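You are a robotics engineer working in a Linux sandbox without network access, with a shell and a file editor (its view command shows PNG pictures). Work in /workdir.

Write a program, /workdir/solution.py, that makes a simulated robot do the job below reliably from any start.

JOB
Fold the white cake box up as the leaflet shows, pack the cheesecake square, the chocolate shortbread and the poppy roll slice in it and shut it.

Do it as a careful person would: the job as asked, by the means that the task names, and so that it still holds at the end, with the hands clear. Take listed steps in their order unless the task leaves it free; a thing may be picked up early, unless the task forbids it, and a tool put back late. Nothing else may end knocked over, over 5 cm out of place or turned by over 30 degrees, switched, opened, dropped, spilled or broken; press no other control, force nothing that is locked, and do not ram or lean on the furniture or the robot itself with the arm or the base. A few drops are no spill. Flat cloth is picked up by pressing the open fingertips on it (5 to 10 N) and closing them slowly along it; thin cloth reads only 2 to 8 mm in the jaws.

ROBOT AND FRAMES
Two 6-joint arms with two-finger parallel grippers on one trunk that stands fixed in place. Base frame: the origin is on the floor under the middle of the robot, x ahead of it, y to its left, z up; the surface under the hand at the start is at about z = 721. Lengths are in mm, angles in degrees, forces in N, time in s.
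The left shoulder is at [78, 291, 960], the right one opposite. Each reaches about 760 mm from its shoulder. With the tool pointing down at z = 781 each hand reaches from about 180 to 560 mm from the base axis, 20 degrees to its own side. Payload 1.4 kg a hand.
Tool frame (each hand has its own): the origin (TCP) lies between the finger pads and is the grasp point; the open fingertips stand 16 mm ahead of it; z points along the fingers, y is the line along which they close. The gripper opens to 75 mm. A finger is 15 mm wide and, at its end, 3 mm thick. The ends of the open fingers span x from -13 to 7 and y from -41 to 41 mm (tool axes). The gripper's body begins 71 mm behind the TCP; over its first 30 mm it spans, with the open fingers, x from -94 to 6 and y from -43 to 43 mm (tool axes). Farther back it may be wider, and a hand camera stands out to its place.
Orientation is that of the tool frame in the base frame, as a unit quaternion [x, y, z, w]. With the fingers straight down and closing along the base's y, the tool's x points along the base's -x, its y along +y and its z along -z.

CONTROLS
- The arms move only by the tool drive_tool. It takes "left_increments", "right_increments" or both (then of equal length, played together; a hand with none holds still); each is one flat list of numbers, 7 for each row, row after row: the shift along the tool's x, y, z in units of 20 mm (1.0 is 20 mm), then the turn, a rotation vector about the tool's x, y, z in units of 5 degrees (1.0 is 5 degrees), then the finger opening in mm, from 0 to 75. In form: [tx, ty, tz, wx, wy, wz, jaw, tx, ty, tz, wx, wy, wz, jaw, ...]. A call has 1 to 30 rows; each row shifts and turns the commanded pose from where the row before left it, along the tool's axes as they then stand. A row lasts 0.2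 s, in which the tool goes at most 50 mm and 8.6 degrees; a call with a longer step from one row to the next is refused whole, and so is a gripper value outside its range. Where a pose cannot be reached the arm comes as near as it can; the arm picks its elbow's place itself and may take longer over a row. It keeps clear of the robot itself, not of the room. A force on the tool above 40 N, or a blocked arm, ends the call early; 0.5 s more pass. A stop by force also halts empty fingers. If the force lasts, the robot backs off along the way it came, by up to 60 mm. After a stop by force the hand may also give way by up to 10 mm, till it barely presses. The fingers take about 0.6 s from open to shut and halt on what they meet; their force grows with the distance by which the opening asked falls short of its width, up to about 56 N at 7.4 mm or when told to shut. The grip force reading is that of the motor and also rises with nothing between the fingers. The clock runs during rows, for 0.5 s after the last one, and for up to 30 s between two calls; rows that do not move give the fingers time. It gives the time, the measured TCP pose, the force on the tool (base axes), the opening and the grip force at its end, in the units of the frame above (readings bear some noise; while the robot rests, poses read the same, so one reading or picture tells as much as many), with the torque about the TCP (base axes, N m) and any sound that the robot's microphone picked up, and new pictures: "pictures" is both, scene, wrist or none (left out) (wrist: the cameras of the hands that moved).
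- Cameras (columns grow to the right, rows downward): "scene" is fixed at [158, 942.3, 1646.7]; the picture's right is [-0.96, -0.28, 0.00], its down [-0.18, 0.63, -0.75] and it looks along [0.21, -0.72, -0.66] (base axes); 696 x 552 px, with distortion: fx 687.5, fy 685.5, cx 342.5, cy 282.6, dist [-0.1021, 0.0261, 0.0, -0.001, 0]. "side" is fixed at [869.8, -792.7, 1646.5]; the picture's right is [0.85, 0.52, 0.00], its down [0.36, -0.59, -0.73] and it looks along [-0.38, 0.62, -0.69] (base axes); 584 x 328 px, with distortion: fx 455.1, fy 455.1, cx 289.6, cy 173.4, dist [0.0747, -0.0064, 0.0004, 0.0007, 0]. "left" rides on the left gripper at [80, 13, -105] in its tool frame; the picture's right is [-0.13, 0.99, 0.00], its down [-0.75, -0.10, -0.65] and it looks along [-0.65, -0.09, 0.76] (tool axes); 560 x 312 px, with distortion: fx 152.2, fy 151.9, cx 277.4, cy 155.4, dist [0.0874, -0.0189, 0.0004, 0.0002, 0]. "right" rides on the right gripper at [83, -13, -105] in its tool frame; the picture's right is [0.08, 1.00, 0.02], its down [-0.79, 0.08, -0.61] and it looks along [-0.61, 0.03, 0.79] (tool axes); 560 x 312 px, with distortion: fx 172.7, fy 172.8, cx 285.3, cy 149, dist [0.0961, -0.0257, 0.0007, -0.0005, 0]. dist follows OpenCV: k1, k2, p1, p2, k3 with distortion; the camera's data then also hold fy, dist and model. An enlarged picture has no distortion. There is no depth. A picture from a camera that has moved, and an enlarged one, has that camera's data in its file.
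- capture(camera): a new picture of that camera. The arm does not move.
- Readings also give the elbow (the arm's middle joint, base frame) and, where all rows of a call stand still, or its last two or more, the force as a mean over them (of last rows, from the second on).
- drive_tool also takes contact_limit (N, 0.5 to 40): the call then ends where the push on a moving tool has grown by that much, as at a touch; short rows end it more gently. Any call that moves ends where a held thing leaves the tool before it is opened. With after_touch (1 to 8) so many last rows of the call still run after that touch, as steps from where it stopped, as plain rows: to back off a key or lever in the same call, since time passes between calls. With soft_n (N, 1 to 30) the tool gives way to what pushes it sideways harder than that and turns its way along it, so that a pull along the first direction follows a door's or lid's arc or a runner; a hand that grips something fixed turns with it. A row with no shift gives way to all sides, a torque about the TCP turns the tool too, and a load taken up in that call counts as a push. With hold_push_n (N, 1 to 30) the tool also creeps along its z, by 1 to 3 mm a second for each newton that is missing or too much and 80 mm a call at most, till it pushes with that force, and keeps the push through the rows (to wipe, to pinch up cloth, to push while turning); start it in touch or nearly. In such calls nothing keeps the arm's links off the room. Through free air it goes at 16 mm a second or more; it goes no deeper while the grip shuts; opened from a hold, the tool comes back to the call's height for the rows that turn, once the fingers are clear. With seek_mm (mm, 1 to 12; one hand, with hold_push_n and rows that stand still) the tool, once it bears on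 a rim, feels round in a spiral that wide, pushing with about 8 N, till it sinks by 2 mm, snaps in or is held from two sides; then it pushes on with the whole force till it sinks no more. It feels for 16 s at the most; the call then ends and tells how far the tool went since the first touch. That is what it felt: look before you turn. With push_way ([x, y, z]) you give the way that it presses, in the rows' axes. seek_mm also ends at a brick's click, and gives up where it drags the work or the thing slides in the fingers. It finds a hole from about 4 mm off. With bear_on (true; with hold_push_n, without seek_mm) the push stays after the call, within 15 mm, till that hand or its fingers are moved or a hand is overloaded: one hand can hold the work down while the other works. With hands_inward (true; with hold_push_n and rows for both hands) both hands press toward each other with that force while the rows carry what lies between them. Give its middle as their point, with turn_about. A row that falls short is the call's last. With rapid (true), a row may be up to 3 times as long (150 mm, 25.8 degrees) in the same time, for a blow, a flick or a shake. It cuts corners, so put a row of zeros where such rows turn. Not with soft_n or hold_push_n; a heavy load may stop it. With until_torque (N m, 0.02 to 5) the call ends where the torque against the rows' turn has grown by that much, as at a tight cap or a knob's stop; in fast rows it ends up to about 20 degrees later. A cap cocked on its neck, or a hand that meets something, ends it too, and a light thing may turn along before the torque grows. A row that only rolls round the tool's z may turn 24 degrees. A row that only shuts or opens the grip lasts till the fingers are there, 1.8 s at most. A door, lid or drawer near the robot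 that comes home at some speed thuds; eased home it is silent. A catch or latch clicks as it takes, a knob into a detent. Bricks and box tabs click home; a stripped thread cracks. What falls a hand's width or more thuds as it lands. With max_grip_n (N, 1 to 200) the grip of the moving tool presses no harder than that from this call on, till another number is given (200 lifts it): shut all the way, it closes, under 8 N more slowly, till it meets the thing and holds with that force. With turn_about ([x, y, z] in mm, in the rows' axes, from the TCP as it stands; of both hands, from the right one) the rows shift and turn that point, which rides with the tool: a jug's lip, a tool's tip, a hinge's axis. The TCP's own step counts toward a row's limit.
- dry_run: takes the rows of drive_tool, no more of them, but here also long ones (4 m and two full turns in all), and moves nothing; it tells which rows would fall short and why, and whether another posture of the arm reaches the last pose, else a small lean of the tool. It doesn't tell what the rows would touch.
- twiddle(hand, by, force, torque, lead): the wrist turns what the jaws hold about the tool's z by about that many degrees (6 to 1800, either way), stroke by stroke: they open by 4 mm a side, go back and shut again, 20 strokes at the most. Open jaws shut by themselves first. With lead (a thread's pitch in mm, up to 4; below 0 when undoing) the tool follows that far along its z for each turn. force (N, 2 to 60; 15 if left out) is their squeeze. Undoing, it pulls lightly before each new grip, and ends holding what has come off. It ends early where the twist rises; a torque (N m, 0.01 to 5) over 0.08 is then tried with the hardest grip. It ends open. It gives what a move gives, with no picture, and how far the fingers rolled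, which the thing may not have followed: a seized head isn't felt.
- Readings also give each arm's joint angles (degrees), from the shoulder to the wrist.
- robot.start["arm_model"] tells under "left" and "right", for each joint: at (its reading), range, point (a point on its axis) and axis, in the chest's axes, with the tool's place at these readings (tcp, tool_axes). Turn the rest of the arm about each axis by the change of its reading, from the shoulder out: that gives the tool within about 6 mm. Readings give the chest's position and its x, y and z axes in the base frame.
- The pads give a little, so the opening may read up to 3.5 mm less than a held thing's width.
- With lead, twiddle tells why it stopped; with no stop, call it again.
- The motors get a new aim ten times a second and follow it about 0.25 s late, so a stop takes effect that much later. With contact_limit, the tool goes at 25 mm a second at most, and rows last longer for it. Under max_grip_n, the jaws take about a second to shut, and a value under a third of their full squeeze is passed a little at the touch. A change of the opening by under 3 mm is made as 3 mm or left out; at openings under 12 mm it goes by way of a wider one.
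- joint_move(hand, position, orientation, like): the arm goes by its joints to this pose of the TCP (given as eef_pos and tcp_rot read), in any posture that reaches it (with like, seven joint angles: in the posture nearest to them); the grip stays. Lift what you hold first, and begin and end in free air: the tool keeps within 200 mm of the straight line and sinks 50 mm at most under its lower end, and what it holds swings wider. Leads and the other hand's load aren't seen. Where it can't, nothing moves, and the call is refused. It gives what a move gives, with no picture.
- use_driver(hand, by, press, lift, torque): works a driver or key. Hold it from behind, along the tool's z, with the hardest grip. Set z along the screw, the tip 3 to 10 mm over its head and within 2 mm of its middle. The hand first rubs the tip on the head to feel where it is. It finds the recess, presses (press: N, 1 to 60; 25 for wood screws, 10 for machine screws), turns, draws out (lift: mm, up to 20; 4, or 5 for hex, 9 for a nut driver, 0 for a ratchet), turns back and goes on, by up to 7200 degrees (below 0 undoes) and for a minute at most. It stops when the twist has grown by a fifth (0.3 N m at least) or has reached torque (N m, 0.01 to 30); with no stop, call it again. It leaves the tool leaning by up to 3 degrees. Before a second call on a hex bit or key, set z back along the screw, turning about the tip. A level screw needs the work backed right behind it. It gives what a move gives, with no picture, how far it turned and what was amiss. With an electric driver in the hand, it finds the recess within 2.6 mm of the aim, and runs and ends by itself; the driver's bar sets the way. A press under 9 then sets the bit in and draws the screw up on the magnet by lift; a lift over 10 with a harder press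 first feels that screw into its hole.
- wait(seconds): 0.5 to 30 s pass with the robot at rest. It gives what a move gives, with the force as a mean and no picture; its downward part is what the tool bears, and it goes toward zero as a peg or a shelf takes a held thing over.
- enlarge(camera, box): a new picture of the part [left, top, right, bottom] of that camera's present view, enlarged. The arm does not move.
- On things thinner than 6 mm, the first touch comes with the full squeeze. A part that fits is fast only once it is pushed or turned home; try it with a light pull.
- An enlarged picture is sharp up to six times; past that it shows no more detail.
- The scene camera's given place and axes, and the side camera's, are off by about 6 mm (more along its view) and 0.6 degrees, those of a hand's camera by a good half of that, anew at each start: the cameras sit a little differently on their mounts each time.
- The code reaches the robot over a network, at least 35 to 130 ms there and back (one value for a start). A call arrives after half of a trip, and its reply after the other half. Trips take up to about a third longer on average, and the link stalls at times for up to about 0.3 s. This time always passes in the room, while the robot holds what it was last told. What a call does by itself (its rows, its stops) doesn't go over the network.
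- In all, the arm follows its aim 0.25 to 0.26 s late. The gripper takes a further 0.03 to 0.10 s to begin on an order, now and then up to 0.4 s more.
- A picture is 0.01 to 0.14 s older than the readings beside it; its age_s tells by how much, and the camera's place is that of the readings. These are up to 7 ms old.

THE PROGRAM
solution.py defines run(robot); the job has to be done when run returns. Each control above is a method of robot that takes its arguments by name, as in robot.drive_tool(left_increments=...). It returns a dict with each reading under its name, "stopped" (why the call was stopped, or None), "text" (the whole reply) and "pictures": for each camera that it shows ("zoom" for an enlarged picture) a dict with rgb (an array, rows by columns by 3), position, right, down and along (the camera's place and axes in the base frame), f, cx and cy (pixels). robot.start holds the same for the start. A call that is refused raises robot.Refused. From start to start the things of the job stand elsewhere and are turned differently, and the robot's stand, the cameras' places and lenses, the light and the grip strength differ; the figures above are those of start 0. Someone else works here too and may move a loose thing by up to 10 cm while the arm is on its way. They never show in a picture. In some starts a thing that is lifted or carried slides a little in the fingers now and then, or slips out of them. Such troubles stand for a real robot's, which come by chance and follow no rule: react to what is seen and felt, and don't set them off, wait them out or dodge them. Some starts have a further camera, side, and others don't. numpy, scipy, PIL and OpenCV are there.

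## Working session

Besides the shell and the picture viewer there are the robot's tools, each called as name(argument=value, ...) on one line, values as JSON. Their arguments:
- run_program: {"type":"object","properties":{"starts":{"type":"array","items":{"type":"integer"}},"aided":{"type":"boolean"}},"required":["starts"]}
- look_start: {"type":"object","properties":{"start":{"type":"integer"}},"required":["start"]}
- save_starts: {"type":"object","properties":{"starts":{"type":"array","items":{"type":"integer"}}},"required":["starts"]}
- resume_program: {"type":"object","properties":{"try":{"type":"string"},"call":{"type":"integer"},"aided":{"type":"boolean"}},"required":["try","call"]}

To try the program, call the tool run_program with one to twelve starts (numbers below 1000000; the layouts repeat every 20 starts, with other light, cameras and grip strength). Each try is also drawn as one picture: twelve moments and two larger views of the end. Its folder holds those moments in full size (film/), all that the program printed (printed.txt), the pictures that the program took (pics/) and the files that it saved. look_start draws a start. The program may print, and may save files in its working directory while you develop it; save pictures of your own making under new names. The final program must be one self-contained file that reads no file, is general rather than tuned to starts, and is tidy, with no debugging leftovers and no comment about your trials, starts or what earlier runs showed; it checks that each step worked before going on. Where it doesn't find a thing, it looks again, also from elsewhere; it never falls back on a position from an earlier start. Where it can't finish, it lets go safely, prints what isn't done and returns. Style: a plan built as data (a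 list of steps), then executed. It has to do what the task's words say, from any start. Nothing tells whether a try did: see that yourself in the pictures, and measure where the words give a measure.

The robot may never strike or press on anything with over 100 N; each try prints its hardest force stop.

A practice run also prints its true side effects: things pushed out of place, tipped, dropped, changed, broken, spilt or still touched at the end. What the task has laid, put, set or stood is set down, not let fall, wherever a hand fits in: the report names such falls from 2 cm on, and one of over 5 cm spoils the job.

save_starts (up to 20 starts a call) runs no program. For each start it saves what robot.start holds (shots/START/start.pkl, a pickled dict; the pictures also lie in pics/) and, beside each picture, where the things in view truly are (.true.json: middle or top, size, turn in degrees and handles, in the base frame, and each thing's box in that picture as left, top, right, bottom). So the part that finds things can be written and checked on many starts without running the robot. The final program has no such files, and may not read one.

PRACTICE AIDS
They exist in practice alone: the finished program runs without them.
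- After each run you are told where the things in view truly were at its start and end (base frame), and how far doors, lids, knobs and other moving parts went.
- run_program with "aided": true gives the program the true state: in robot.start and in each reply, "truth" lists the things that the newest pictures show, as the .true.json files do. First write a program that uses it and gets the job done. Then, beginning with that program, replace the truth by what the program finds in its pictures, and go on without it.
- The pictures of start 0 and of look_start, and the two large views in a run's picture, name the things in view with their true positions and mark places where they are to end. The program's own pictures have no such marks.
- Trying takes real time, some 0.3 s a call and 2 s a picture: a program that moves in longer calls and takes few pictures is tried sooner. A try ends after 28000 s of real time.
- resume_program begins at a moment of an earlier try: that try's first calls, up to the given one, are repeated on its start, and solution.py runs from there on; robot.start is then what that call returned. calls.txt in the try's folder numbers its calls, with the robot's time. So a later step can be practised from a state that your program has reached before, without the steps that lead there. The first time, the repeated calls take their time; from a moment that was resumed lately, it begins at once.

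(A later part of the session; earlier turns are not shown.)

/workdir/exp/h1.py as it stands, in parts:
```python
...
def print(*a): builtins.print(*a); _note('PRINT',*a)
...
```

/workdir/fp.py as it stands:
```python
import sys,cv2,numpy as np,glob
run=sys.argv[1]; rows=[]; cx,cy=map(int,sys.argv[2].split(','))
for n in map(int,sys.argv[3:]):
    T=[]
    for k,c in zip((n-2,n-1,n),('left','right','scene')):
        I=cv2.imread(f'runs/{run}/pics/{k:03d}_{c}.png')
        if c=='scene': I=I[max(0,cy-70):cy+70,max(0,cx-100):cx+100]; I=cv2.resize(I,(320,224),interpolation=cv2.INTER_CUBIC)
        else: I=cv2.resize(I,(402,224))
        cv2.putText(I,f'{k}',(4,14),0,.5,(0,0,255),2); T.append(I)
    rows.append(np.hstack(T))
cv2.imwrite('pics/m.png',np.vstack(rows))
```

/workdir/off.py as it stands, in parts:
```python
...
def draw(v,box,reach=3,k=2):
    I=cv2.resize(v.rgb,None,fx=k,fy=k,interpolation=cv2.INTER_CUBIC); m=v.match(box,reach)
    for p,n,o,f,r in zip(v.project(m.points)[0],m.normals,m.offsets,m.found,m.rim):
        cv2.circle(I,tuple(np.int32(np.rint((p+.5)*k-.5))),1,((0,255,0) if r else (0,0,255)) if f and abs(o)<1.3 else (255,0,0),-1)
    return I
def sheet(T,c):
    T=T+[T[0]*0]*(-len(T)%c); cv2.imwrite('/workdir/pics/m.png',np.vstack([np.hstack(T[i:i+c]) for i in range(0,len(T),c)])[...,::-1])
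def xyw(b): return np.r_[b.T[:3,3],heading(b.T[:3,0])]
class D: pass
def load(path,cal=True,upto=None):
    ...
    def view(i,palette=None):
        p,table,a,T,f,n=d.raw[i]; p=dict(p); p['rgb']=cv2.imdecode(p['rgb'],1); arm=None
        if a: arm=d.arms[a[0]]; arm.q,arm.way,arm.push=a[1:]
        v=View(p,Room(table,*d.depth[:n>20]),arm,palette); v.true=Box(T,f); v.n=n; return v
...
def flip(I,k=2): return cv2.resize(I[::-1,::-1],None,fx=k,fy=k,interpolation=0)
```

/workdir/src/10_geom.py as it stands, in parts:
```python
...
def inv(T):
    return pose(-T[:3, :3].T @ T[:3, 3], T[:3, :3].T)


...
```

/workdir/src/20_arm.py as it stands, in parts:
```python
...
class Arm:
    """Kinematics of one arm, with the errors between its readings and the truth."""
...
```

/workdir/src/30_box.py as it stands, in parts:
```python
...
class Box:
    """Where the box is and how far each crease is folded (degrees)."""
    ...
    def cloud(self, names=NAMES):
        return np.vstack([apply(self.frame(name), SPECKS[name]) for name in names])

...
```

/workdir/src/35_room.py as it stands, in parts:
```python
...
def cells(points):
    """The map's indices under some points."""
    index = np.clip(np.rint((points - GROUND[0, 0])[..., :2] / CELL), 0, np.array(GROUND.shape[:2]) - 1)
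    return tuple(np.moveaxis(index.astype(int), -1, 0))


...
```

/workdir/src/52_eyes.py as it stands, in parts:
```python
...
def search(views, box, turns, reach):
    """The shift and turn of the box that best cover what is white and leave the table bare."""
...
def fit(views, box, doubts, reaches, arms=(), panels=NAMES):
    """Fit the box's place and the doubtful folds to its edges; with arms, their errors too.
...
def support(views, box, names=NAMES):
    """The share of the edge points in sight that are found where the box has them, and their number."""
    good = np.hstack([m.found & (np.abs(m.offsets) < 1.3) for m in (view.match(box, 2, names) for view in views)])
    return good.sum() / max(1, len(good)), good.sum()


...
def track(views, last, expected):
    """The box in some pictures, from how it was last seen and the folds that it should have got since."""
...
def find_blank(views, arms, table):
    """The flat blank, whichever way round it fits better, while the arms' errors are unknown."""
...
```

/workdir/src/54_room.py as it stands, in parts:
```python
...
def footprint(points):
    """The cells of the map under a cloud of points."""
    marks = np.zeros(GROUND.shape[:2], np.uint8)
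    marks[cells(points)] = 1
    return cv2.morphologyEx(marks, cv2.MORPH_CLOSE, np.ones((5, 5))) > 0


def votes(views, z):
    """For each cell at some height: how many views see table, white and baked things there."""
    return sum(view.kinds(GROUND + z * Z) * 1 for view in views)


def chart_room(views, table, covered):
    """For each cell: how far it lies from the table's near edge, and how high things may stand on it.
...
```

```bash
cd /workdir && cat src/52_eyes.py; sed -n 95,130p src/50_view.py; sed -n 1,50p src/30_box.py
```

```text
# ---------------------------------------------------------------- finding the box

def search(views, box, turns, reach):
    """The shift and turn of the box that best cover what is white and leave the table bare."""
    half = int(380 / CELL)
    cloud, centre = box.cloud(), box.T[:3, 3]
    layer = np.rint((cloud[:, 2] - centre[2]) / 17)
    maps = {}
    for k in np.unique(layer[layer < 5]):
        table, white, _ = sum(view.kinds(GROUND + (centre[2] + 17 * k) * Z) * 1. for view in views)
        maps[k] = np.float32((white / 2 - table) / np.maximum(1, table + white))
    found = []
    for angle in turns:
        spots, score = np.rint((cloud - centre) @ rot(Z, angle).T / CELL).astype(int)[:, :2] + half, 0
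        for k, evidence in maps.items():
            shape = np.zeros((2 * half + 1,) * 2, np.float32)
            shape[tuple(spots[layer == k].T)] = 1
            shape = cv2.morphologyEx(shape, cv2.MORPH_CLOSE, np.ones((5, 5)))
            if k == 0:
                shape = 2 * shape - cv2.erode(shape, disc(6)) - cv2.dilate(shape, disc(5))
            score = score + cv2.filter2D(evidence, -1, shape, borderType=cv2.BORDER_CONSTANT)
        score = np.where(around(centre) < reach, score, -np.inf)
        found.append((score.max(), angle, GROUND.reshape(-1, 3)[score.argmax()]))
    _, angle, spot = max(found, key=lambda f: f[0])
    return box.moved(pose(spot + centre[2] * Z, rot(Z, angle) @ box.T[:3, :3]))


def looseness(view, box, surveying):
    """By how many millimetres and degrees a camera may be off; a hand is trusted most near the box."""
    if surveying:
        return np.repeat([.6, .1] if view.arm else [15, 1.5], 3)
    distance = np.linalg.norm(box.cloud() - view.T[:3, 3], axis=1).min() if view.arm else 0
    return np.repeat([.7, .12], 3) * np.clip((distance / 170) ** 2, 1, 5)


def fit(views, box, doubts, reaches, arms=(), panels=NAMES):
    """Fit the box's place and the doubtful folds to its edges; with arms, their errors too.

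    Gives the box and how sure it is: the standard errors of x, y, z, turn and those folds."""
    names, n = list(doubts), len(Arm.PRIOR)
    own = 5 + len(names)
    first = own + n * len(arms)
    spread = np.r_[30, 30, 10 if arms else .01, 8, list(doubts.values()), .5, np.tile(Arm.SPREAD, len(arms)),
                   np.ravel([looseness(view, box, bool(arms)) for view in views])]
    x = np.zeros(len(spread))
    x[own:first] = np.ravel([arm.errors - Arm.PRIOR for arm in arms])
    sways = [view.sway() if view.arm in arms else None for view in views]

    def adopt():
        for i, arm in enumerate(arms):
            arm.errors = Arm.PRIOR + x[own + n * i:][:n]
        for view, jitter in zip(views, x[first:].reshape(-1, 6)):
            T = view.place(view.arm.errors) if view.arm else view.given
            view.T = twist(jitter, T[:3, 3]) @ T
        return Box(pose(box.T[:3, 3] + x[:3], rot(Z, x[3]) @ box.T[:3, :3]), {
            **box.folds, **{name: box.folds[name] + dx for name, dx in zip(names, x[4:])}})

    def turning(point, axis):
        return np.radians(np.r_[np.cross(point, axis), axis])

    for reach in reaches:
        shape, rows, misses = adopt(), [], []
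        hinges = [turning(shape.at(name, *PANELS[name].hinge), shape.frame(name)[:3, :3] @ PANELS[name].axis)
                  for name in names]
        moves = np.array([*np.eye(6)[:3], turning(shape.T[:3, 3], Z), *hinges]).T
        for k, view in enumerate(views):
            found = view.match(shape, reach, panels)
            panel, points, normals, rim, offsets, _ = (column[found.found] for column in found)
            pull = view.leverage(points, normals)
            pull = np.c_[pull, np.cross(points, pull)]
            J = np.zeros((len(pull), len(x)))
            J[:, :own - 1], J[:, own - 1] = pull @ moves, rim
            for i, name in enumerate(names):
                J[:, 4 + i] *= np.isin(panel, [NAMES.index(member) for member in family(name)])
            if view.arm in arms:
                J[:, own + n * arms.index(view.arm):][:, :n] = -pull @ sways[k]
            J[:, first + 6 * k:][:, :6] = -pull @ np.array(
                [*np.eye(6)[:3], *(turning(view.T[:3, 3], axis) for axis in np.eye(3))]).T
            rows.append(J)
            misses.append(offsets - x[own - 1] * rim)
        J, miss, step, scale = np.vstack(rows), np.hstack(misses), np.zeros(len(x)), max(.8, reach / 3.5)
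        for _ in range(4):
            weight = (scale + (miss - J @ step) ** 2 / scale) ** -2
            H = J.T @ (J * weight[:, None]) + np.diag(spread ** -2)
            step = np.linalg.solve(H, J.T @ (weight * miss) - x / spread ** 2)
        x += step
    return adopt(), np.sqrt(np.diag(np.linalg.inv(H)))[:own - 1]


def support(views, box, names=NAMES):
    """The share of the edge points in sight that are found where the box has them, and their number."""
    good = np.hstack([m.found & (np.abs(m.offsets) < 1.3) for m in (view.match(box, 2, names) for view in views)])
    return good.sum() / max(1, len(good)), good.sum()


def credit(views, box, names=NAMES, reach=2):
    """Edge points found near where the box has them, less half of those that are missed."""
    return sum((1.5 * m.found * np.exp(-(1.5 * m.offsets / reach) ** 2) - .5).sum()
               for m in (view.match(box, reach, names) for view in views))


def amended(views, box):
    """The box with its bent lid, wings and flap turned, if they are plainly not where it has them."""
    for name in family("lid"):
        if box.folds[name] > 55 and credit(views, box, family(name)) < 0:
            turned = max((box.folded({name: box.folds[name] + by}) for by in range(-45, 31, 3)),
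                         key=lambda shape: credit(views, shape, family(name)))
            if credit(views, turned, family(name)) > 8 and support(views, turned, family(name))[0] > .6:
                box = turned
    return box


def track(views, last, expected):
    """The box in some pictures, from how it was last seen and the folds that it should have got since."""
    doubts = {name: 8. if name in expected else .7 for name in NAMES[1:] if last.folds[name] != LATCHED.get(name)}
    expected = {name: angle for name, angle in expected.items() if name in doubts}
    steady = [name for name in NAMES if not any(name in family(other) for other in expected)]

    def scanned(box):
        for name, likeliest in expected.items():
            low, high = np.clip(np.sort([last.folds[name], likeliest]) + [-25, 25], -12, 116)
            box = max((box.folded({name: angle}) for angle in np.arange(low, high + 1, 4)), key=lambda shape: (
                credit(views, shape, family(name), 3) - abs(shape.folds[name] - likeliest) ** .5))
        return box

    def fits(box):
        box = fit(views, box, {}, (14, 9, 6, 4, 3), panels=steady)[0]
        seeds = [scanned(box)] + [fit(views, shape, dict.fromkeys(expected, 8.), (14, 9, 6))[0]
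                                  for shape in (box, last.moved(box.T)) if expected]
        for seed in seeds:
            shape = fit(views, seed, doubts, (4, 3, 2, 2))[0]
            yield credit(views, shape), support(views, shape)[0], shape

    best = max(fits(last.folded(expected)), key=by_merit)
    if best[1] < .7:
        best = max(best, *fits(search(views, last.folded(expected), range(-40, 41, 4), 170)), key=by_merit)
    return fit(views, amended(views, best[2]), {}, (4, 2))[0]


def find_blank(views, arms, table):
    """The flat blank, whichever way round it fits better, while the arms' errors are unknown."""
    def fitted(guess):
        for arm in arms:
            arm.errors = Arm.PRIOR
        return fit(views, guess, {}, (24, 18, 12, 8, 5, 3, 2), arms)[0]

    first = search(views, Box(pose([350, 0, table + CARD / 2])), range(-90, 90, 4), 600)
    second = search(views, first, range(168, 193, 4), 300)
    return fitted(max(first, second, key=lambda guess: support(views, fitted(guess))[1]))
        moved = self.project(points[:, None] + np.r_[np.zeros((1, 3)), np.eye(3) / 10])[0]
        return 10 * np.einsum("nij,nj->ni", moved[:, 1:] - moved[:, :1], normals)

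    def match(self, box, reach, names=NAMES):
        """The box's edge points that are in sight, and how far off they are found in the picture."""
        eye = self.T[:3, 3]
        folds = np.array([box.folds[name] for name in NAMES])
        use = np.isin(EDGES.panel, [NAMES.index(n) for n in names]) & (EDGES.cut | (folds[EDGES.panel] > 40))
        panel, point, out, cut = (column[use] for column in EDGES)
        frames = np.array([box.frame(name) for name in NAMES])[panel]
        points = np.einsum("nij,nj->ni", frames[:, :3, :3], point) + frames[:, :3, 3]
        out, face = np.einsum("nij,nj->ni", frames[:, :3, :3], out), frames[:, :3, 2]
        across = np.cross(points - eye, np.cross(face, out))
        across /= np.linalg.norm(across, axis=1)[:, None]
        slant = (across * out).sum(1)
        across *= np.sign(slant)[:, None]
        points = points + CARD / 2 * np.where(cut[:, None], np.sign((across * face).sum(1))[:, None] * face, across)
        pixels, seen = self.project(points)
        along = self.project(points + np.cross(face, out))[0] - pixels
        normals = along[:, ::-1] * [1, -1] / (np.linalg.norm(along, axis=1)[:, None] + 1e-9)
        normals *= np.sign(((self.project(points + across)[0] - pixels) * normals).sum(1))[:, None]
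        inside, outside = (box.sight(eye, points + side * across) for side in (-3, 4))
        inside[panel, np.arange(len(panel))] = np.nan
        seen &= ~(inside > 6).any(0) & ~(outside > -8).any(0)
        behind = eye + (points - eye) * (eye[2] - self.room.table) / np.maximum(eye[2] - points[:, 2:], 1)
        rim = np.isnan(outside).all(0) & (self.room.depth[cells(behind)] > 0)
        light, tone = self.profiles(pixels, normals, reach)
        seen &= light[:, light.shape[1] // 2 - 4:][:, :9].max(1) > -1.1
        darker, tone = np.minimum(light[:, :-4], light[:, 4:]), np.clip(tone, -.3, 1.3)
        fall = (tone[:, :-4] - tone[:, 4:]) * (darker > -1.3)
        rise = (light[:, 4:] - light[:, :-4]) * (darker > -1.7)
        shaded = face[:, 2:] * np.sign(((eye - points) * face).sum(1))[:, None] < .7
        strength = np.where(rim[:, None], fall + 1.5 * shaded * rise, 3 * np.abs(rise) * (reach < 5))
        offsets, found = best_steps(strength, reach, .2)
        seen &= found | (light.mean(1) < GLARE - self.palette[0])
        return Match(*(column[seen] for column in (panel, points, normals, rim, offsets, found)))
# ---------------------------------------------------------------- the box

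Panel = namedtuple("Panel", "parent hinge axis outline")
Edges = namedtuple("Edges", "panel point out cut")
CARD = 1.6                                          # thickness
WALL = 52.                                          # height of the walls
ENDS = {1: "far", -1: "near"}


def cut_blank():
    """The blank in its own frame: x across, y toward the front wall, z out of the base."""
    def both(*half):
        return [*half, *((-x, y) for x, y in half[::-1])]

    parts = {
        "base": (None, (0, 0), X, both((86, -89.6), (86, 89.6))),
        "front wall": ("base", (0, 89.6), X, both((86.8, 89.6), (86.8, 141.7))),
        "wall top": ("front wall", (0, 141.7), X, both((83.7, 141.7), (83.7, 146.4))),
        "inner wall": ("wall top", (0, 146.4), X, both(
            (83.6, 146.4), (80.8, 196.6), (66, 196.6), (64, 198.6), (31.5, 198.6), (29.5, 196.6))),
        "back wall": ("base", (0, -89.6), -X, both((86, -141.6), (86, -89.6))),
        "lid": ("back wall", (0, -141.6), -X, both((82.7, -313.6), (82.7, -141.6))),
        "flap": ("lid", (0, -313.6), -X, both((66.7, -358.6), (78.5, -313.6)))}
    for g, end in ENDS.items():
        def mirrored(*points):
            return [(g * x, y) for x, y in points][::g]

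        parts[end + " side"] = ("base", (86 * g, 0), -g * Y, mirrored(
            (86, -87.1), (138, -87.1), (138, 87.2), (86, 87.2)))
        parts[end + " front ear"] = (end + " side", (112 * g, 87.2), X, mirrored(
            (88, 87.2), (136.5, 87.2), (136.5, 127), (126.7, 146.6), (88, 146.6)))
        parts[end + " back ear"] = (end + " side", (112 * g, -87.1), -X, mirrored(
            (88, -144), (126.7, -144), (136.5, -124.4), (136.5, -87.1), (88, -87.1)))
        parts[end + " wing"] = ("lid", (82.6 * g, -228), -g * Y, mirrored(
            (82.6, -309), (127.5, -292), (127.5, -196), (119, -178), (110, -164.5),
            (100.5, -154.5), (91.5, -148.5), (82.6, -146.8)))
    return {name: Panel(parent, vec(*hinge, 0), axis, np.array([(*p, 0) for p in outline], float))
            for name, (parent, hinge, axis, outline) in parts.items()}


def fill(outline, step):
    """Points spread over a flat outline and along its rim."""
    shape = np.float32(outline[:, :2])
    low, high = shape.min(0), shape.max(0)
    grid = product(*(np.arange(a + step / 2, b, step) for a, b in zip(low, high)))
    inner = [(x, y, 0) for x, y in grid if cv2.pointPolygonTest(shape, (float(x), float(y)), False) > 0]
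    rim = [np.linspace(a, b, int(np.linalg.norm(b - a) / step) + 1, endpoint=False)
           for a, b in zip(outline, np.roll(outline, -1, 0))]
    return np.vstack(rim + inner)
```

```bash
cd /workdir && python3 fp.py 075_start213 370,310 806 829 852; cat > t14.py <<'E'
from off import *
from multiprocessing import Pool
cv2.setNumThreads(1)
def one(run):
    try: d=load(run,upto=0)
    except Exception as e: return ''
    if not d.looks or (d.looks[-1][3] or {}).get('lid')!=91: return ''
    pal,sc=pickle.loads(zlib.decompress(list(d.cks.values())[-1]))['cams']
    ids,T,folds,exp,n=d.looks[-1]; vs=[d.view(i,pal[d.raw[i][2][0] if d.raw[i][2] else 'scene']) for i in ids]; vs[-1].T=vs[-1].given=sc
    b=track(vs,Box(T,folds),exp)
    return run[-3:]+' %d/%d '%(b.folds['back wall'],b.folds['lid'])+'%.2f:%d '%support(vs,b,['lid'])+'('+' '.join('%.1f:%d'%support([v],b,['lid']) for v in vs)+')'
R=[r for r in Pool(2).map(one,sorted(glob.glob('runs/06[3-9]*')+glob.glob('runs/07[0-2]*'))) if r]
R.sort(key=lambda r:r.split()[2]); print('\n'.join(R[:14]+R[-3:]),len(R))
E
python3 t14.py
```

```text
140 87/91 0.59:47 (0.9:35 0.9:6 0.2:6)
136 89/87 0.80:37 (0.9:34 0.0:0 0.6:3)
184 87/91 0.80:63 (1.0:35 0.8:3 0.6:25)
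161 94/83 0.81:35 (0.9:34 0.3:1 0.0:0)
166 87/90 0.81:47 (0.9:35 0.4:3 0.6:9)
182 94/84 0.84:37 (0.9:34 0.0:0 0.8:3)
189 85/107 0.84:38 (0.9:34 0.4:2 0.7:2)
197 90/87 0.84:38 (0.9:34 0.2:1 0.6:3)
157 87/90 0.84:41 (0.9:35 0.6:6 0.0:0)
167 86/107 0.85:39 (0.9:32 0.8:7 0.0:0)
142 88/89 0.85:46 (0.9:34 0.8:12 0.0:0)
107 87/90 0.85:61 (0.9:36 0.8:15 0.7:10)
144 87/90 0.86:42 (0.9:37 0.8:5 0.0:0)
176 88/89 0.86:42 (0.9:33 0.6:7 1.0:2)
134 88/89 0.95:42 (0.9:34 1.0:5 1.0:3)
153 89/89 0.96:76 (0.9:34 1.0:5 1.0:37)
163 87/90 0.97:76 (0.9:35 1.0:5 1.0:36) 47
```

View /workdir/pics/m.png

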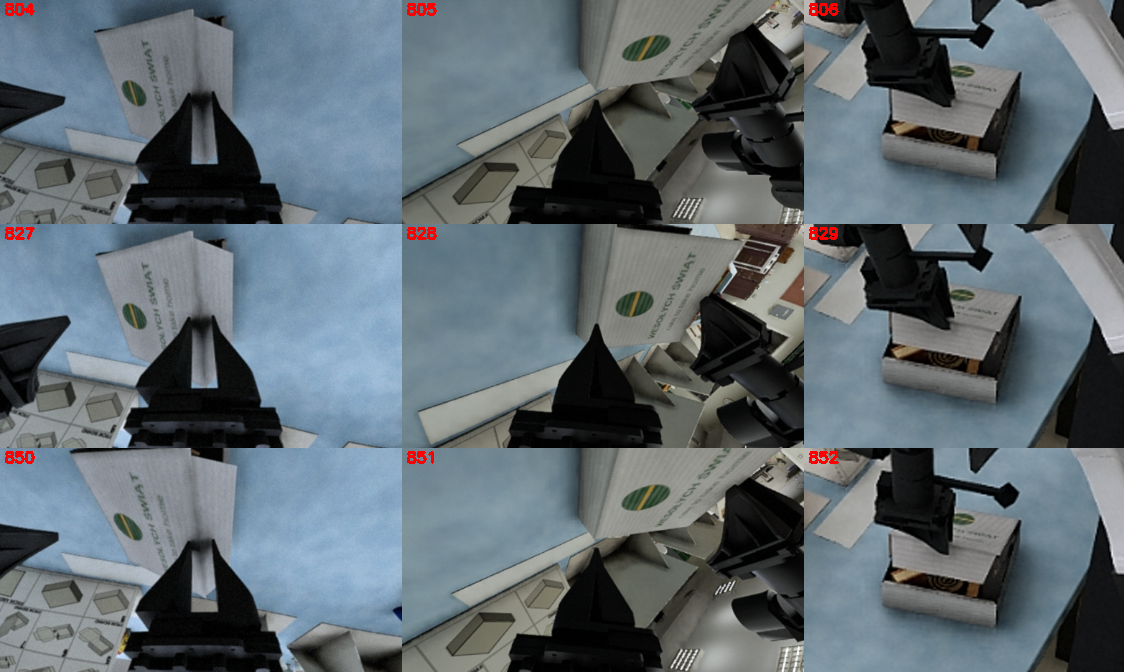

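```bash
cd /workdir && ls runs/075_start216/pics | grep png | paste -s | cut -c1-900; python3 - <<'E'
import cv2,glob,numpy as np
F=sorted(glob.glob('/workdir/runs/075_start216/pics/*.png'))[:12]
T=[cv2.putText(cv2.resize(cv2.imread(f),(420,250)),f.split('/')[-1],(4,14),0,.5,(0,0,255),2) for f in F]
cv2.imwrite('/workdir/pics/m.png',np.vstack([np.hstack(T[i:i+3]) for i in range(0,12,3)]))
E
```

```text
000_left.png	000_right.png	000_scene.png	000_side.png	001_scene.png	002_right.png	003_left.png	004_side.png	007_right.png	010_right.png	012_left.png	015_left.png	018_left.png	020_left.png	022_left.png	025_left.png	027_left.png	030_left.png	032_left.png	035_left.png	038_left.png	042_left.png	046_right.png	049_right.png	051_right.png	054_right.png	056_right.png	059_right.png	061_right.png	064_right.png	066_right.png	069_right.png	074_scene.png	075_right.png	076_left.png	077_side.png	079_right.png	082_right.png	084_left.png	087_left.png	090_scene.png	091_right.png	092_left.png	093_side.png	096_right.png	099_right.png	101_left.png	103_left.png	106_left.png	108_left.png	111_left.png	113_left.png	115_left.png	118_left.png	120_left.png	122_left.png	126_left.png	128_left.png	132_right.png	134_right.png	137_right.png	140_right.png	143_right.png	145_right.png	147_right.png	150_right.png	152_right.
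```

View /workdir/pics/m.png

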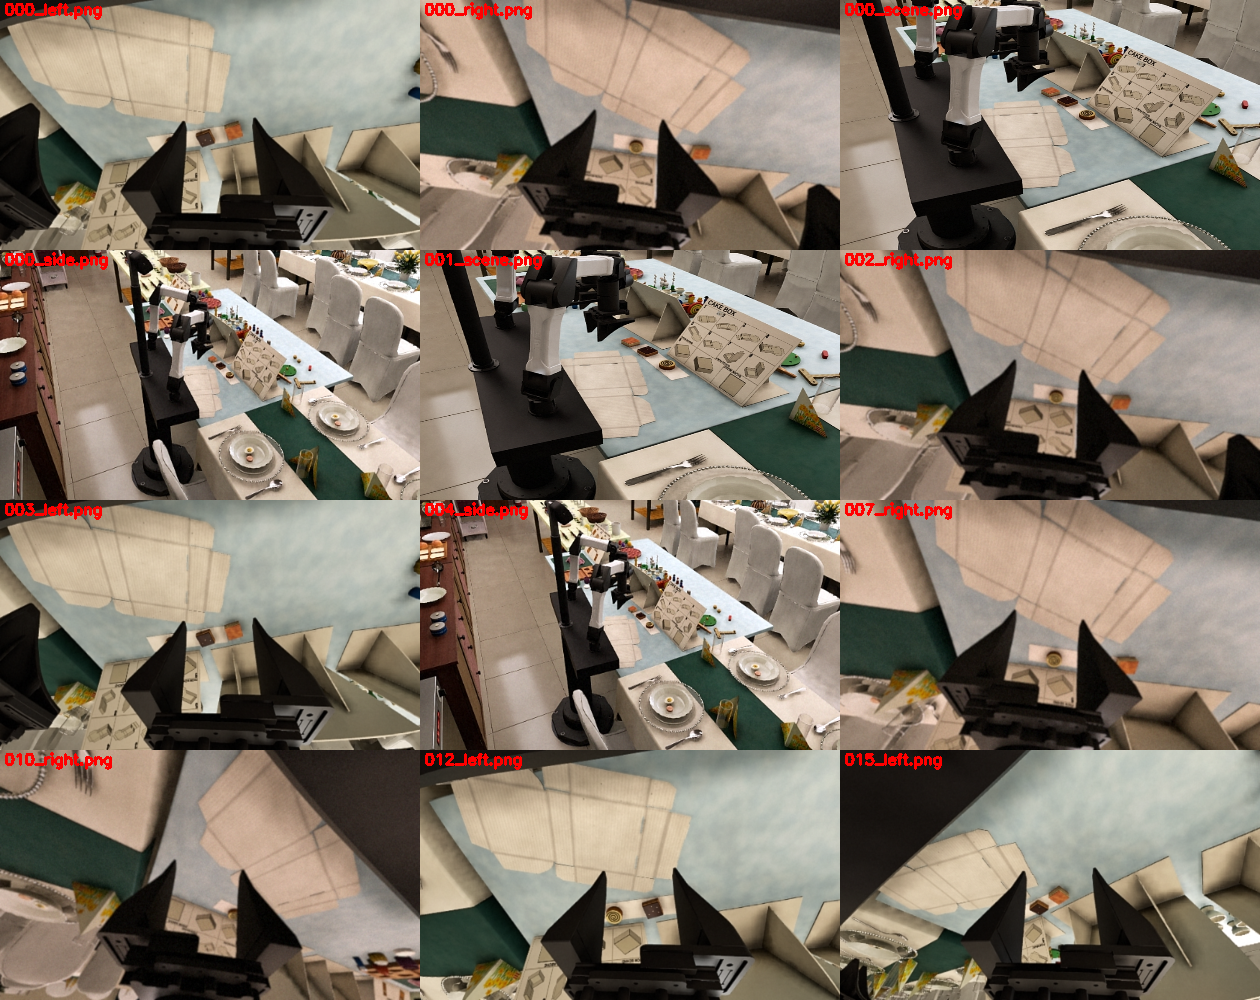

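```bash
cd /workdir && ./mk 'calls=150,stop="prise the far side off the table"'; cat t10.py
```

```text
from off import *
import os
def one(run):
  try:
    d=load('runs/'+run,False,0); n0=d.looks[0][0][0] if getattr(d,'looks',None) else len(d.raw); arms=list(d.arms.values())
    k=4+sum(r[5]<=4 for r in d.raw[:4] if r[5]<=4); S=[d.view(i) for i in range(k)]
    fixed=[v for v in S if not v.arm]; G0=[v.given for v in fixed]
    b=find_blank(S,arms,721.); T1=[v.T for v in fixed]; o=[[round(support([v],b)[0]*100) for v in fixed]]
    S+=[d.view(i) for i in range(k,n0)]; E=[a.errors for a in arms]
    sh=[]
    for v in fixed:
        s=b.T@inv(search([v],b,[0],60).T); v.given=s@v.T; sh.append(round(float(np.linalg.norm(s[:3,3]))))
    b2=fit(S,b,{},(12,8,5,3,2,2),arms)[0]; o.append([round(support([v],b2)[0]*100) for v in fixed])
    off=[round(float(np.linalg.norm(apply(v.T@inv(g),b.T[:3,3])-b.T[:3,3]))) for v,g in zip(fixed,G0)]
    return f"{run[9:]}:{o[0][0]}>{o[1][0]} s{sh[0]} d{off[0]}"+(f" side{o[0][1]}>{o[1][1]} s{sh[1]}" if len(fixed)>1 and (o[1][1]<75 or sh[1]>9) else '')
  except Exception as e: return run+repr(e)[:60]
from multiprocessing import Pool
cv2.setNumThreads(1)
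R=[r for r in sorted(os.listdir('runs')) if r[:3] in('049','057','059','060','063','064','067','069')][::-1]
for s in Pool(2).imap(one,R): print(s,end=' | ',flush=True)
```

run_program(starts=[216], aided=true)

```text
start 216: the program ran to its end; ended at 250 s after 134 calls; force stops 0; side effects: none; picture: runs/079_start216/film.png
truly, at the start (base frame, mm): white cake box middle [301.0, -9.0, 721.0], turned 166.0 degrees; cheesecake square middle [494.0, 203.0, 732.0], turned -166.0 degrees; white cake box inside top [301.0, -10.0, 722.0], turned 166.0 degrees; chocolate shortbread middle [518.0, 101.0, 731.0], turned -164.0 degrees; poppy roll slice middle [534.0, -28.0, 732.0], turned -141.0 degrees; white cake box back wall middle [273.0, -121.0, 721.0], turned to -0.0 degrees (shut 90.0, open 0.0); white cake box inner wall middle [343.0, 157.0, 721.0], turned to -0.0 degrees (shut 90.0, open 0.0); white cake box wall top middle [336.0, 130.0, 721.0], turned to -0.0 degrees (shut 90.0, open 0.0); white cake box right back ear middle [165.0, -93.0, 721.0], turned to 0.0 degrees (shut 90.0, open 0.0); white cake box front wall middle [329.0, 103.0, 721.0], turned to -0.0 degrees (shut 90.0, open 0.0); white cake box right front ear middle [221.0, 131.0, 721.0], turned to -0.0 degrees (shut 90.0, open 0.0); white cake box right side middle [192.0, 18.0, 721.0], turned to 0.0 degrees (shut 90.0, open 0.0); white cake box left back ear middle [381.0, -148.0, 721.0], turned to 0.0 degrees (shut 90.0, open 0.0); white cake box lid middle [245.0, -230.0, 721.0], turned to 0.0 degrees (shut 90.0, open 0.0); white cake box left side middle [410.0, -37.0, 721.0], turned to -0.0 degrees (shut 90.0, open 0.0); white cake box right lid wing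 middle [144.0, -208.0, 721.0], turned to 0.0 degrees (shut 90.0, open 0.0)
truly, at the end (base frame, mm): white cake box middle [301.0, -9.0, 721.0], turned 166.0 degrees; cheesecake square middle [494.0, 203.0, 732.0], turned -166.0 degrees; white cake box inside top [301.0, -10.0, 722.0], turned 166.0 degrees; chocolate shortbread middle [518.0, 101.0, 731.0], turned -164.0 degrees; poppy roll slice middle [534.0, -28.0, 732.0], turned -141.0 degrees; white cake box lid flap middle [219.0, -335.0, 721.0], turned to 0.0 degrees (shut 90.0, open 0.0); white cake box left lid wing middle [344.0, -259.0, 721.0], turned to 0.0 degrees (shut 90.0, open 0.0); white cake box lid middle [245.0, -230.0, 721.0], turned to 0.0 degrees (shut 90.0, open 0.0); fork middle [270.0, -555.0, 766.0], turned 4.0 degrees; white cake box right lid wing middle [144.0, -208.0, 721.0], turned to 0.0 degrees (shut 90.0, open 0.0); white cake box inner wall middle [343.0, 157.0, 721.0], turned to -0.0 degrees (shut 90.0, open 0.0); white cake box right front ear middle [221.0, 131.0, 721.0], turned to -0.0 degrees (shut 90.0, open 0.0); white cake box back wall middle [273.0, -121.0, 721.0], turned to -0.0 degrees (shut 90.0, open 0.0); white cake box left back ear middle [381.0, -148.0, 721.0], turned to 0.0 degrees (shut 90.0, open 0.0); white cake box wall top middle [336.0, 130.0, 721.0], turned to -0.0 degrees (shut 90.0, open 0.0); white cake box front wall middle [329.0, 103.0, 721.0], turned to -0.0 degrees (shut 90.0, open 0.0)
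truly, parts that move: white cake box back wall turns from 90 (shut) to 0 (open) degrees: -0 at the start, -0 to -0 on the way, -0 at the end; white cake box inner wall turns from 90 (shut) to 0 (open) degrees: -0 at the start, -0 to -0 on the way, -0 at the end; white cake box wall top turns from 90 (shut) to 0 (open) degrees: -0 at the start, -0 to -0 on the way, -0 at the end; white cake box right back ear turns from 90 (shut) to 0 (open) degrees: 0 at the start, 0 to 0 on the way, 0 at the end; white cake box front wall turns from 90 (shut) to 0 (open) degrees: -0 at the start, -0 to -0 on the way, -0 at the end; white cake box right front ear turns from 90 (shut) to 0 (open) degrees: -0 at the start, -0 to -0 on the way, -0 at the end; white cake box right side turns from 90 (shut) to 0 (open) degrees: 0 at the start, 0 to 0 on the way, 0 at the end; white cake box left back ear turns from 90 (shut) to 0 (open) degrees: 0 at the start, 0 to 0 on the way, 0 at the end
Trouble on trying to find the blank: the flat blank is not seen lying still
Trouble on trying to find the blank: the flat blank is not seen lying still
```

```bash
cd /workdir && cat > t15.py <<'E'
from off import *
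d=load('runs/079_start216',False,0); arms=list(d.arms.values())
S=[d.view(i) for i in range(8)]; fixed=[v for v in S if not v.arm]
b=find_blank(S,arms,721.); print(xyw(b),[round(support([v],b)[0]*100) for v in S])
S+=[d.view(i) for i in range(8,28)]
for v in fixed:
    s=b.T@inv(search([v],b,[0],60).T); v.given=s@v.T; print(s[:3,3])
b2=fit(S,b,{},(12,8,5,3,2,2),arms)[0]; print(xyw(b2),[round(support([v],b2)[0]*100) for v in S])
sheet([cv2.resize(draw(v,b2),(700,500)) for v in fixed],2)
E
python3 t15.py; grep -n "SHELF" src/*.py | head; grep -n "def from_shelf" -A4 src/*.py
```

```text
[293.2  -8.4 722.8 -14.5] [92, 96, 92, 86, 97, 90, 89, 92]
[ 1.2 -0.4  0. ]
[ 1.2 -0.4  0. ]
[291.3  -5.  722.2 -14.8] [92, 96, 93, 85, 97, 90, 89, 92, 75, 83, 86, 70, 72, 81, 59, 88, 88, 43, 11, 11, 4, 10, 45, 82, 61, 13, 19, 6]
src/35_room.py:8:SHELF = vec(-200, -440, 795), vec(168, 440, 925)    # what the arms must leave to the robot's body
src/35_room.py:28:    return np.linalg.norm(points - np.clip(points, *SHELF), axis=-1)
src/54_room.py:47:    under_arms = (from_shelf(GROUND + SHELF[0][2] * Z) < 70) & (white + baked < 4)
src/35_room.py:27:def from_shelf(points):
src/35_room.py-28-    return np.linalg.norm(points - np.clip(points, *SHELF), axis=-1)
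src/35_room.py-29-
src/35_room.py-30-
src/35_room.py-31-def from_body(arm, q, jaw):
```

View /workdir/pics/m.png

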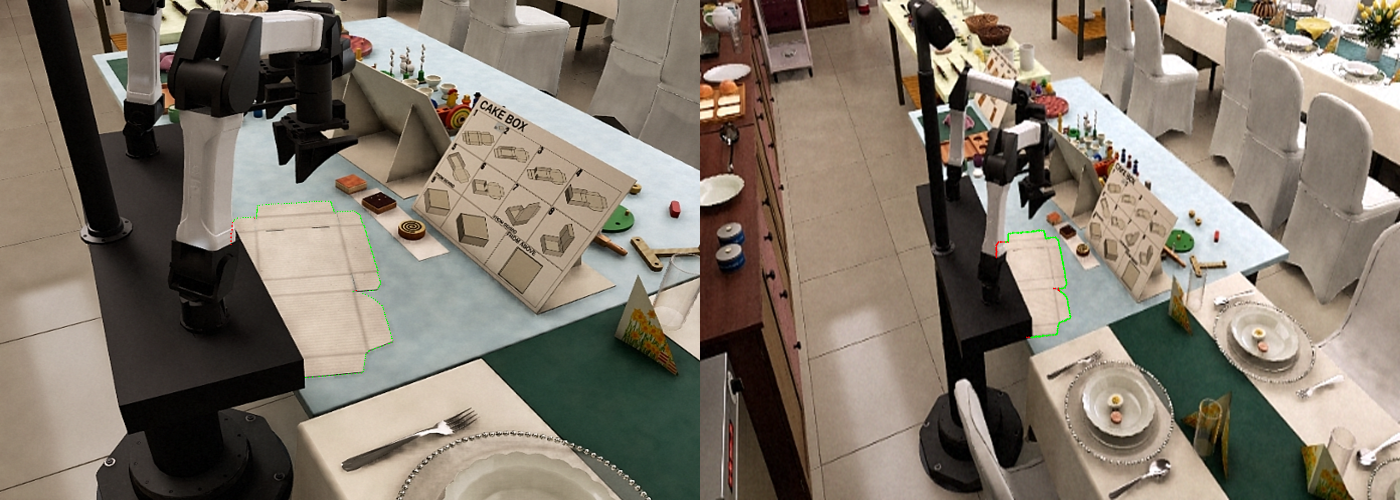

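```bash
cd /workdir && sed -n 28,78p src/20_arm.py; grep -n "def bend" -A16 src/20_arm.py; cat > t15.py <<'E'
from off import *
d=load('runs/079_start216',False,0); arms=list(d.arms.values())
S=[d.view(i) for i in range(8)]; fixed=[v for v in S if not v.arm]
b=find_blank(S,arms,721.); E=[a.errors for a in arms]
S+=[d.view(i) for i in range(8,28)]
for v in fixed: v.given=v.T
for R in ((24,18,12,8,5,3,2,2),(32,24,18,12,8,5,3,2,2),(24,24,18,18,12,12,8,5,3,2,2)):
    for a,e in zip(arms,E): a.errors=e
    t=time.time(); b2=fit(S,b,{},R,arms)[0]; print(xyw(b2),[round(support([v],b2)[0]*100) for v in S],round(time.time()-t))
for a in arms: print((a.errors-Arm.PRIOR)/Arm.SPREAD)
sheet([draw(v,b2,k=1) for v in S[18:24]],2)
E
python3 t15.py
```

```text
def placed(point, R, at=TIP):
    """The tool pose that has a point of the tool at a point in space."""
    return pose(np.asarray(point, float) - R @ np.asarray(at, float), R)


def wrench(T, *pushes):
    """Force and moment about the fingertips of (tool point, force) pairs."""
    return sum(np.r_[f, np.cross(T[:3, :3] @ (np.asarray(p) - TIP), f)] for p, f in pushes)


def hand_balls(T, jaw):
    """Centres and radii of balls that fill the fingers and the hand; T may be a stack."""
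    finger = FINGER_BALLS + [0, jaw / 2, 0, 0]
    balls = np.r_[finger, finger * [1, -1, 1, 1], HAND_BALLS]
    return balls[:, :3] @ np.swapaxes(T[..., :3, :3], -1, -2) + T[..., None, :3, 3], balls[:, 3]


class Arm:
    """Kinematics of one arm, with the errors between its readings and the truth."""

    # joint offsets (deg), camera shift (mm) and turn (deg), sag of joints 2 to 5 (deg / N m)
    PRIOR = np.r_[0, -.8, np.zeros(10), .09, .04, .3, -.4]
    SPREAD = np.r_[1.2, 1, 1, 2.5, 2, 3, 4, 3, 4, .4, .4, .4, .05, .05, .25, .5]

    def __init__(self, start, name):
        model = start["arm_model"][name]
        self.name = name
        self.side = 1 if name == "left" else -1
        self.low, self.high = np.radians(np.array(model["range"])[JOINTS]).T
        self.q = np.radians(np.array(model["at"])[JOINTS])
        T, p = pose(start["chest position"]), []
        for i, angle in zip(JOINTS, np.degrees(SQUARE - self.q)):
            p.append(apply(T, model["point"][i]))
            T = T @ about(np.array(model["point"][i]), rot(model["axis"][i], angle))
        wrist = vec(p[4][0], p[5][1], p[5][2])
        self.foot = vec(p[0][0], p[0][1], p[1][2])
        self.bones = np.diff([self.foot, p[1], p[2], p[3], wrist, apply(T, model["tcp"])], axis=0)
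        self.bones[:, 1] = 0
        self.errors = self.PRIOR.copy()
        self.way = np.zeros(6)
        self.read(start)
        self.jaw = min(self.width, 75.)
        self.restart(self.reading)

    def restart(self, command):
        """Take a pose as the one that the motors are aiming at."""
        self.command = command
        self.q_goal = self.ik(command)[0]
        self.trim, self.lead = np.zeros((2, 6))
        self.push = FREE
144:    def bend(self, q, way=0., errors=None, push=FREE):
145-        """True joint angles less the read ones."""
146-        errors = self.errors if errors is None else errors
147-        load = self.weight(q)
148-        sag = np.r_[0, errors[12:16], 0] * load
149-        if push.any():
150-            torque = self.jacobian(q, TIP)[1].T @ push / 1000
151-            load, sag = load - torque, sag - vec(.04, .04, .04, .2, .2, .2) * torque
152-        return np.radians(errors[:6] + sag) + BACKLASH * np.clip(load / .05 - way, -1, 1)
153-
154-    @property
155-    def pose(self):
156-        """Where the tool truly is."""
157-        return self.fk(self.q + self.bend(self.q, self.way, push=self.push))
158-
159-    @property
160-    def goal(self):
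[291.2  -5.3 722.2 -14.8] [92, 96, 93, 85, 97, 90, 89, 92, 75, 83, 86, 70, 72, 81, 59, 88, 88, 43, 9, 10, 4, 11, 45, 82, 61, 13, 18, 6] 1
[291.2  -5.3 722.2 -14.8] [92, 96, 93, 85, 97, 90, 89, 92, 75, 83, 86, 70, 72, 81, 59, 88, 88, 43, 9, 10, 4, 11, 45, 82, 61, 13, 18, 6] 1
[291.2  -5.3 722.2 -14.8] [92, 96, 93, 85, 97, 90, 89, 92, 75, 83, 86, 70, 72, 81, 59, 88, 88, 43, 9, 10, 4, 11, 45, 82, 61, 13, 18, 6] 1
[ 0.4 -0.5  0.1  0.4  0.8 -0.8  0.1 -0.3 -0.7  0.5 -0.6  0.2  0.9  1.  -0.2  0.5]
[ 0.6  0.4  0.1  0.9  0.7 -0.4 -0.6  1.4  0.2 -0.5 -1.2 -0.4 -0.2  0.5  0.4  0.5]
```

View /workdir/pics/m.png

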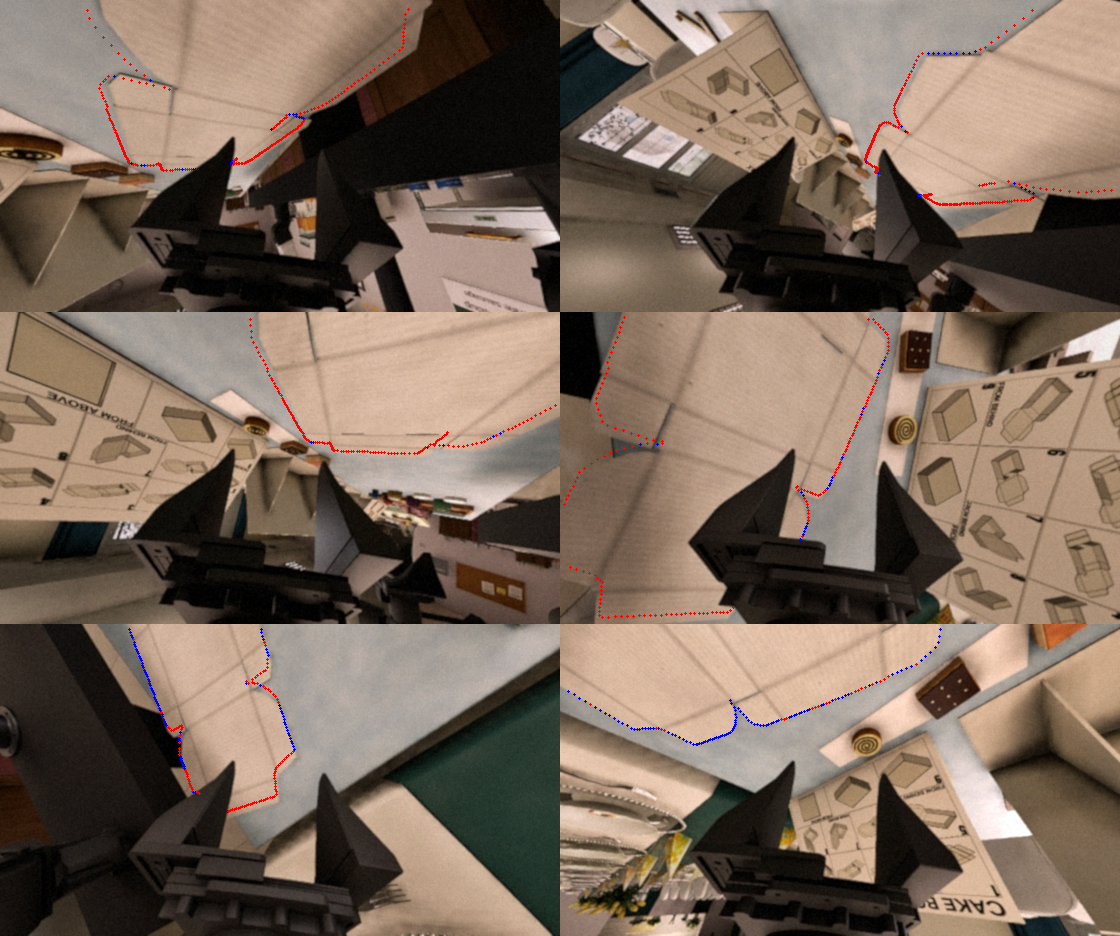

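```bash
cd /workdir && cat src/35_room.py | sed -n 1,50p; cat > t15.py <<'E'
from off import *
d=load('runs/079_start216',False,0); arms=list(d.arms.values())
S=[d.view(i) for i in range(8)]
b=find_blank(S,arms,721.); table=b.T[2,3]-.8
depth,h=chart_room(S,table,footprint(b.cloud())); blue,white,baked=votes(S,table)
I=np.uint8(np.dstack([white*30,white*30,blue*40]).clip(0,255)); J=I.copy(); J[depth<0]//=3; J[footprint(b.cloud())]=(0,255,0)
sheet([flip(I,1),flip(J,1)],2); print(depth[cells(b.T[:3,3])])
E
python3 t15.py
```

```text
# ---------------------------------------------------------------- the room

CELL = 4.                                           # millimetres to a cell of the table's map
GROUND = np.stack(np.meshgrid(np.arange(0, 860, CELL), np.arange(-700, 760, CELL), [0.], indexing="ij"), -1)[:, :, 0]
LEVELS = np.arange(0, 400, 8.)
SHELF = vec(-200, -440, 795), vec(168, 440, 925)    # what the arms must leave to the robot's body
CHEST = 112.                                        # how far ahead the hands must stay at any height


def cells(points):
    """The map's indices under some points."""
    index = np.clip(np.rint((points - GROUND[0, 0])[..., :2] / CELL), 0, np.array(GROUND.shape[:2]) - 1)
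    return tuple(np.moveaxis(index.astype(int), -1, 0))


def disc(radius):
    return cv2.getStructuringElement(cv2.MORPH_ELLIPSE, (2 * int(radius) + 1,) * 2)


def around(point):
    """Each cell's distance from a point."""
    return np.linalg.norm((GROUND - point)[..., :2], axis=-1)


def from_shelf(points):
    return np.linalg.norm(points - np.clip(points, *SHELF), axis=-1)


def from_body(arm, q, jaw):
    """An arm's distance from the robot's body as the robot reckons it, by its readings; q may be a stack."""
    p, r = arm.balls(q - np.radians(arm.errors[:6]), jaw)
    hand = FINGERS + len(HAND_BALLS)
    return np.minimum((from_shelf(p) - r)[..., :-UPPER_ARM].min(-1), (p[..., 0] - r - CHEST)[..., :hand].min(-1))


class Room:
    """The table's height, each cell's distance from its near edge, and what stands on it."""

    def __init__(self, table, depth=GROUND[..., 0], heights=None):
        self.table, self.depth = table, depth
        self.distances = np.full((1, 1, 1), 99.) if heights is None else distance_transform_edt(
            LEVELS >= heights[..., None], (CELL, CELL, LEVELS[1]))

    def from_things(self, points):
        index = (points - GROUND[0, 0] - self.table * Z) / (CELL, CELL, LEVELS[1])
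        return map_coordinates(self.distances, np.moveaxis(index, -1, 0), order=1, mode="nearest")


-140.67066252107313
```

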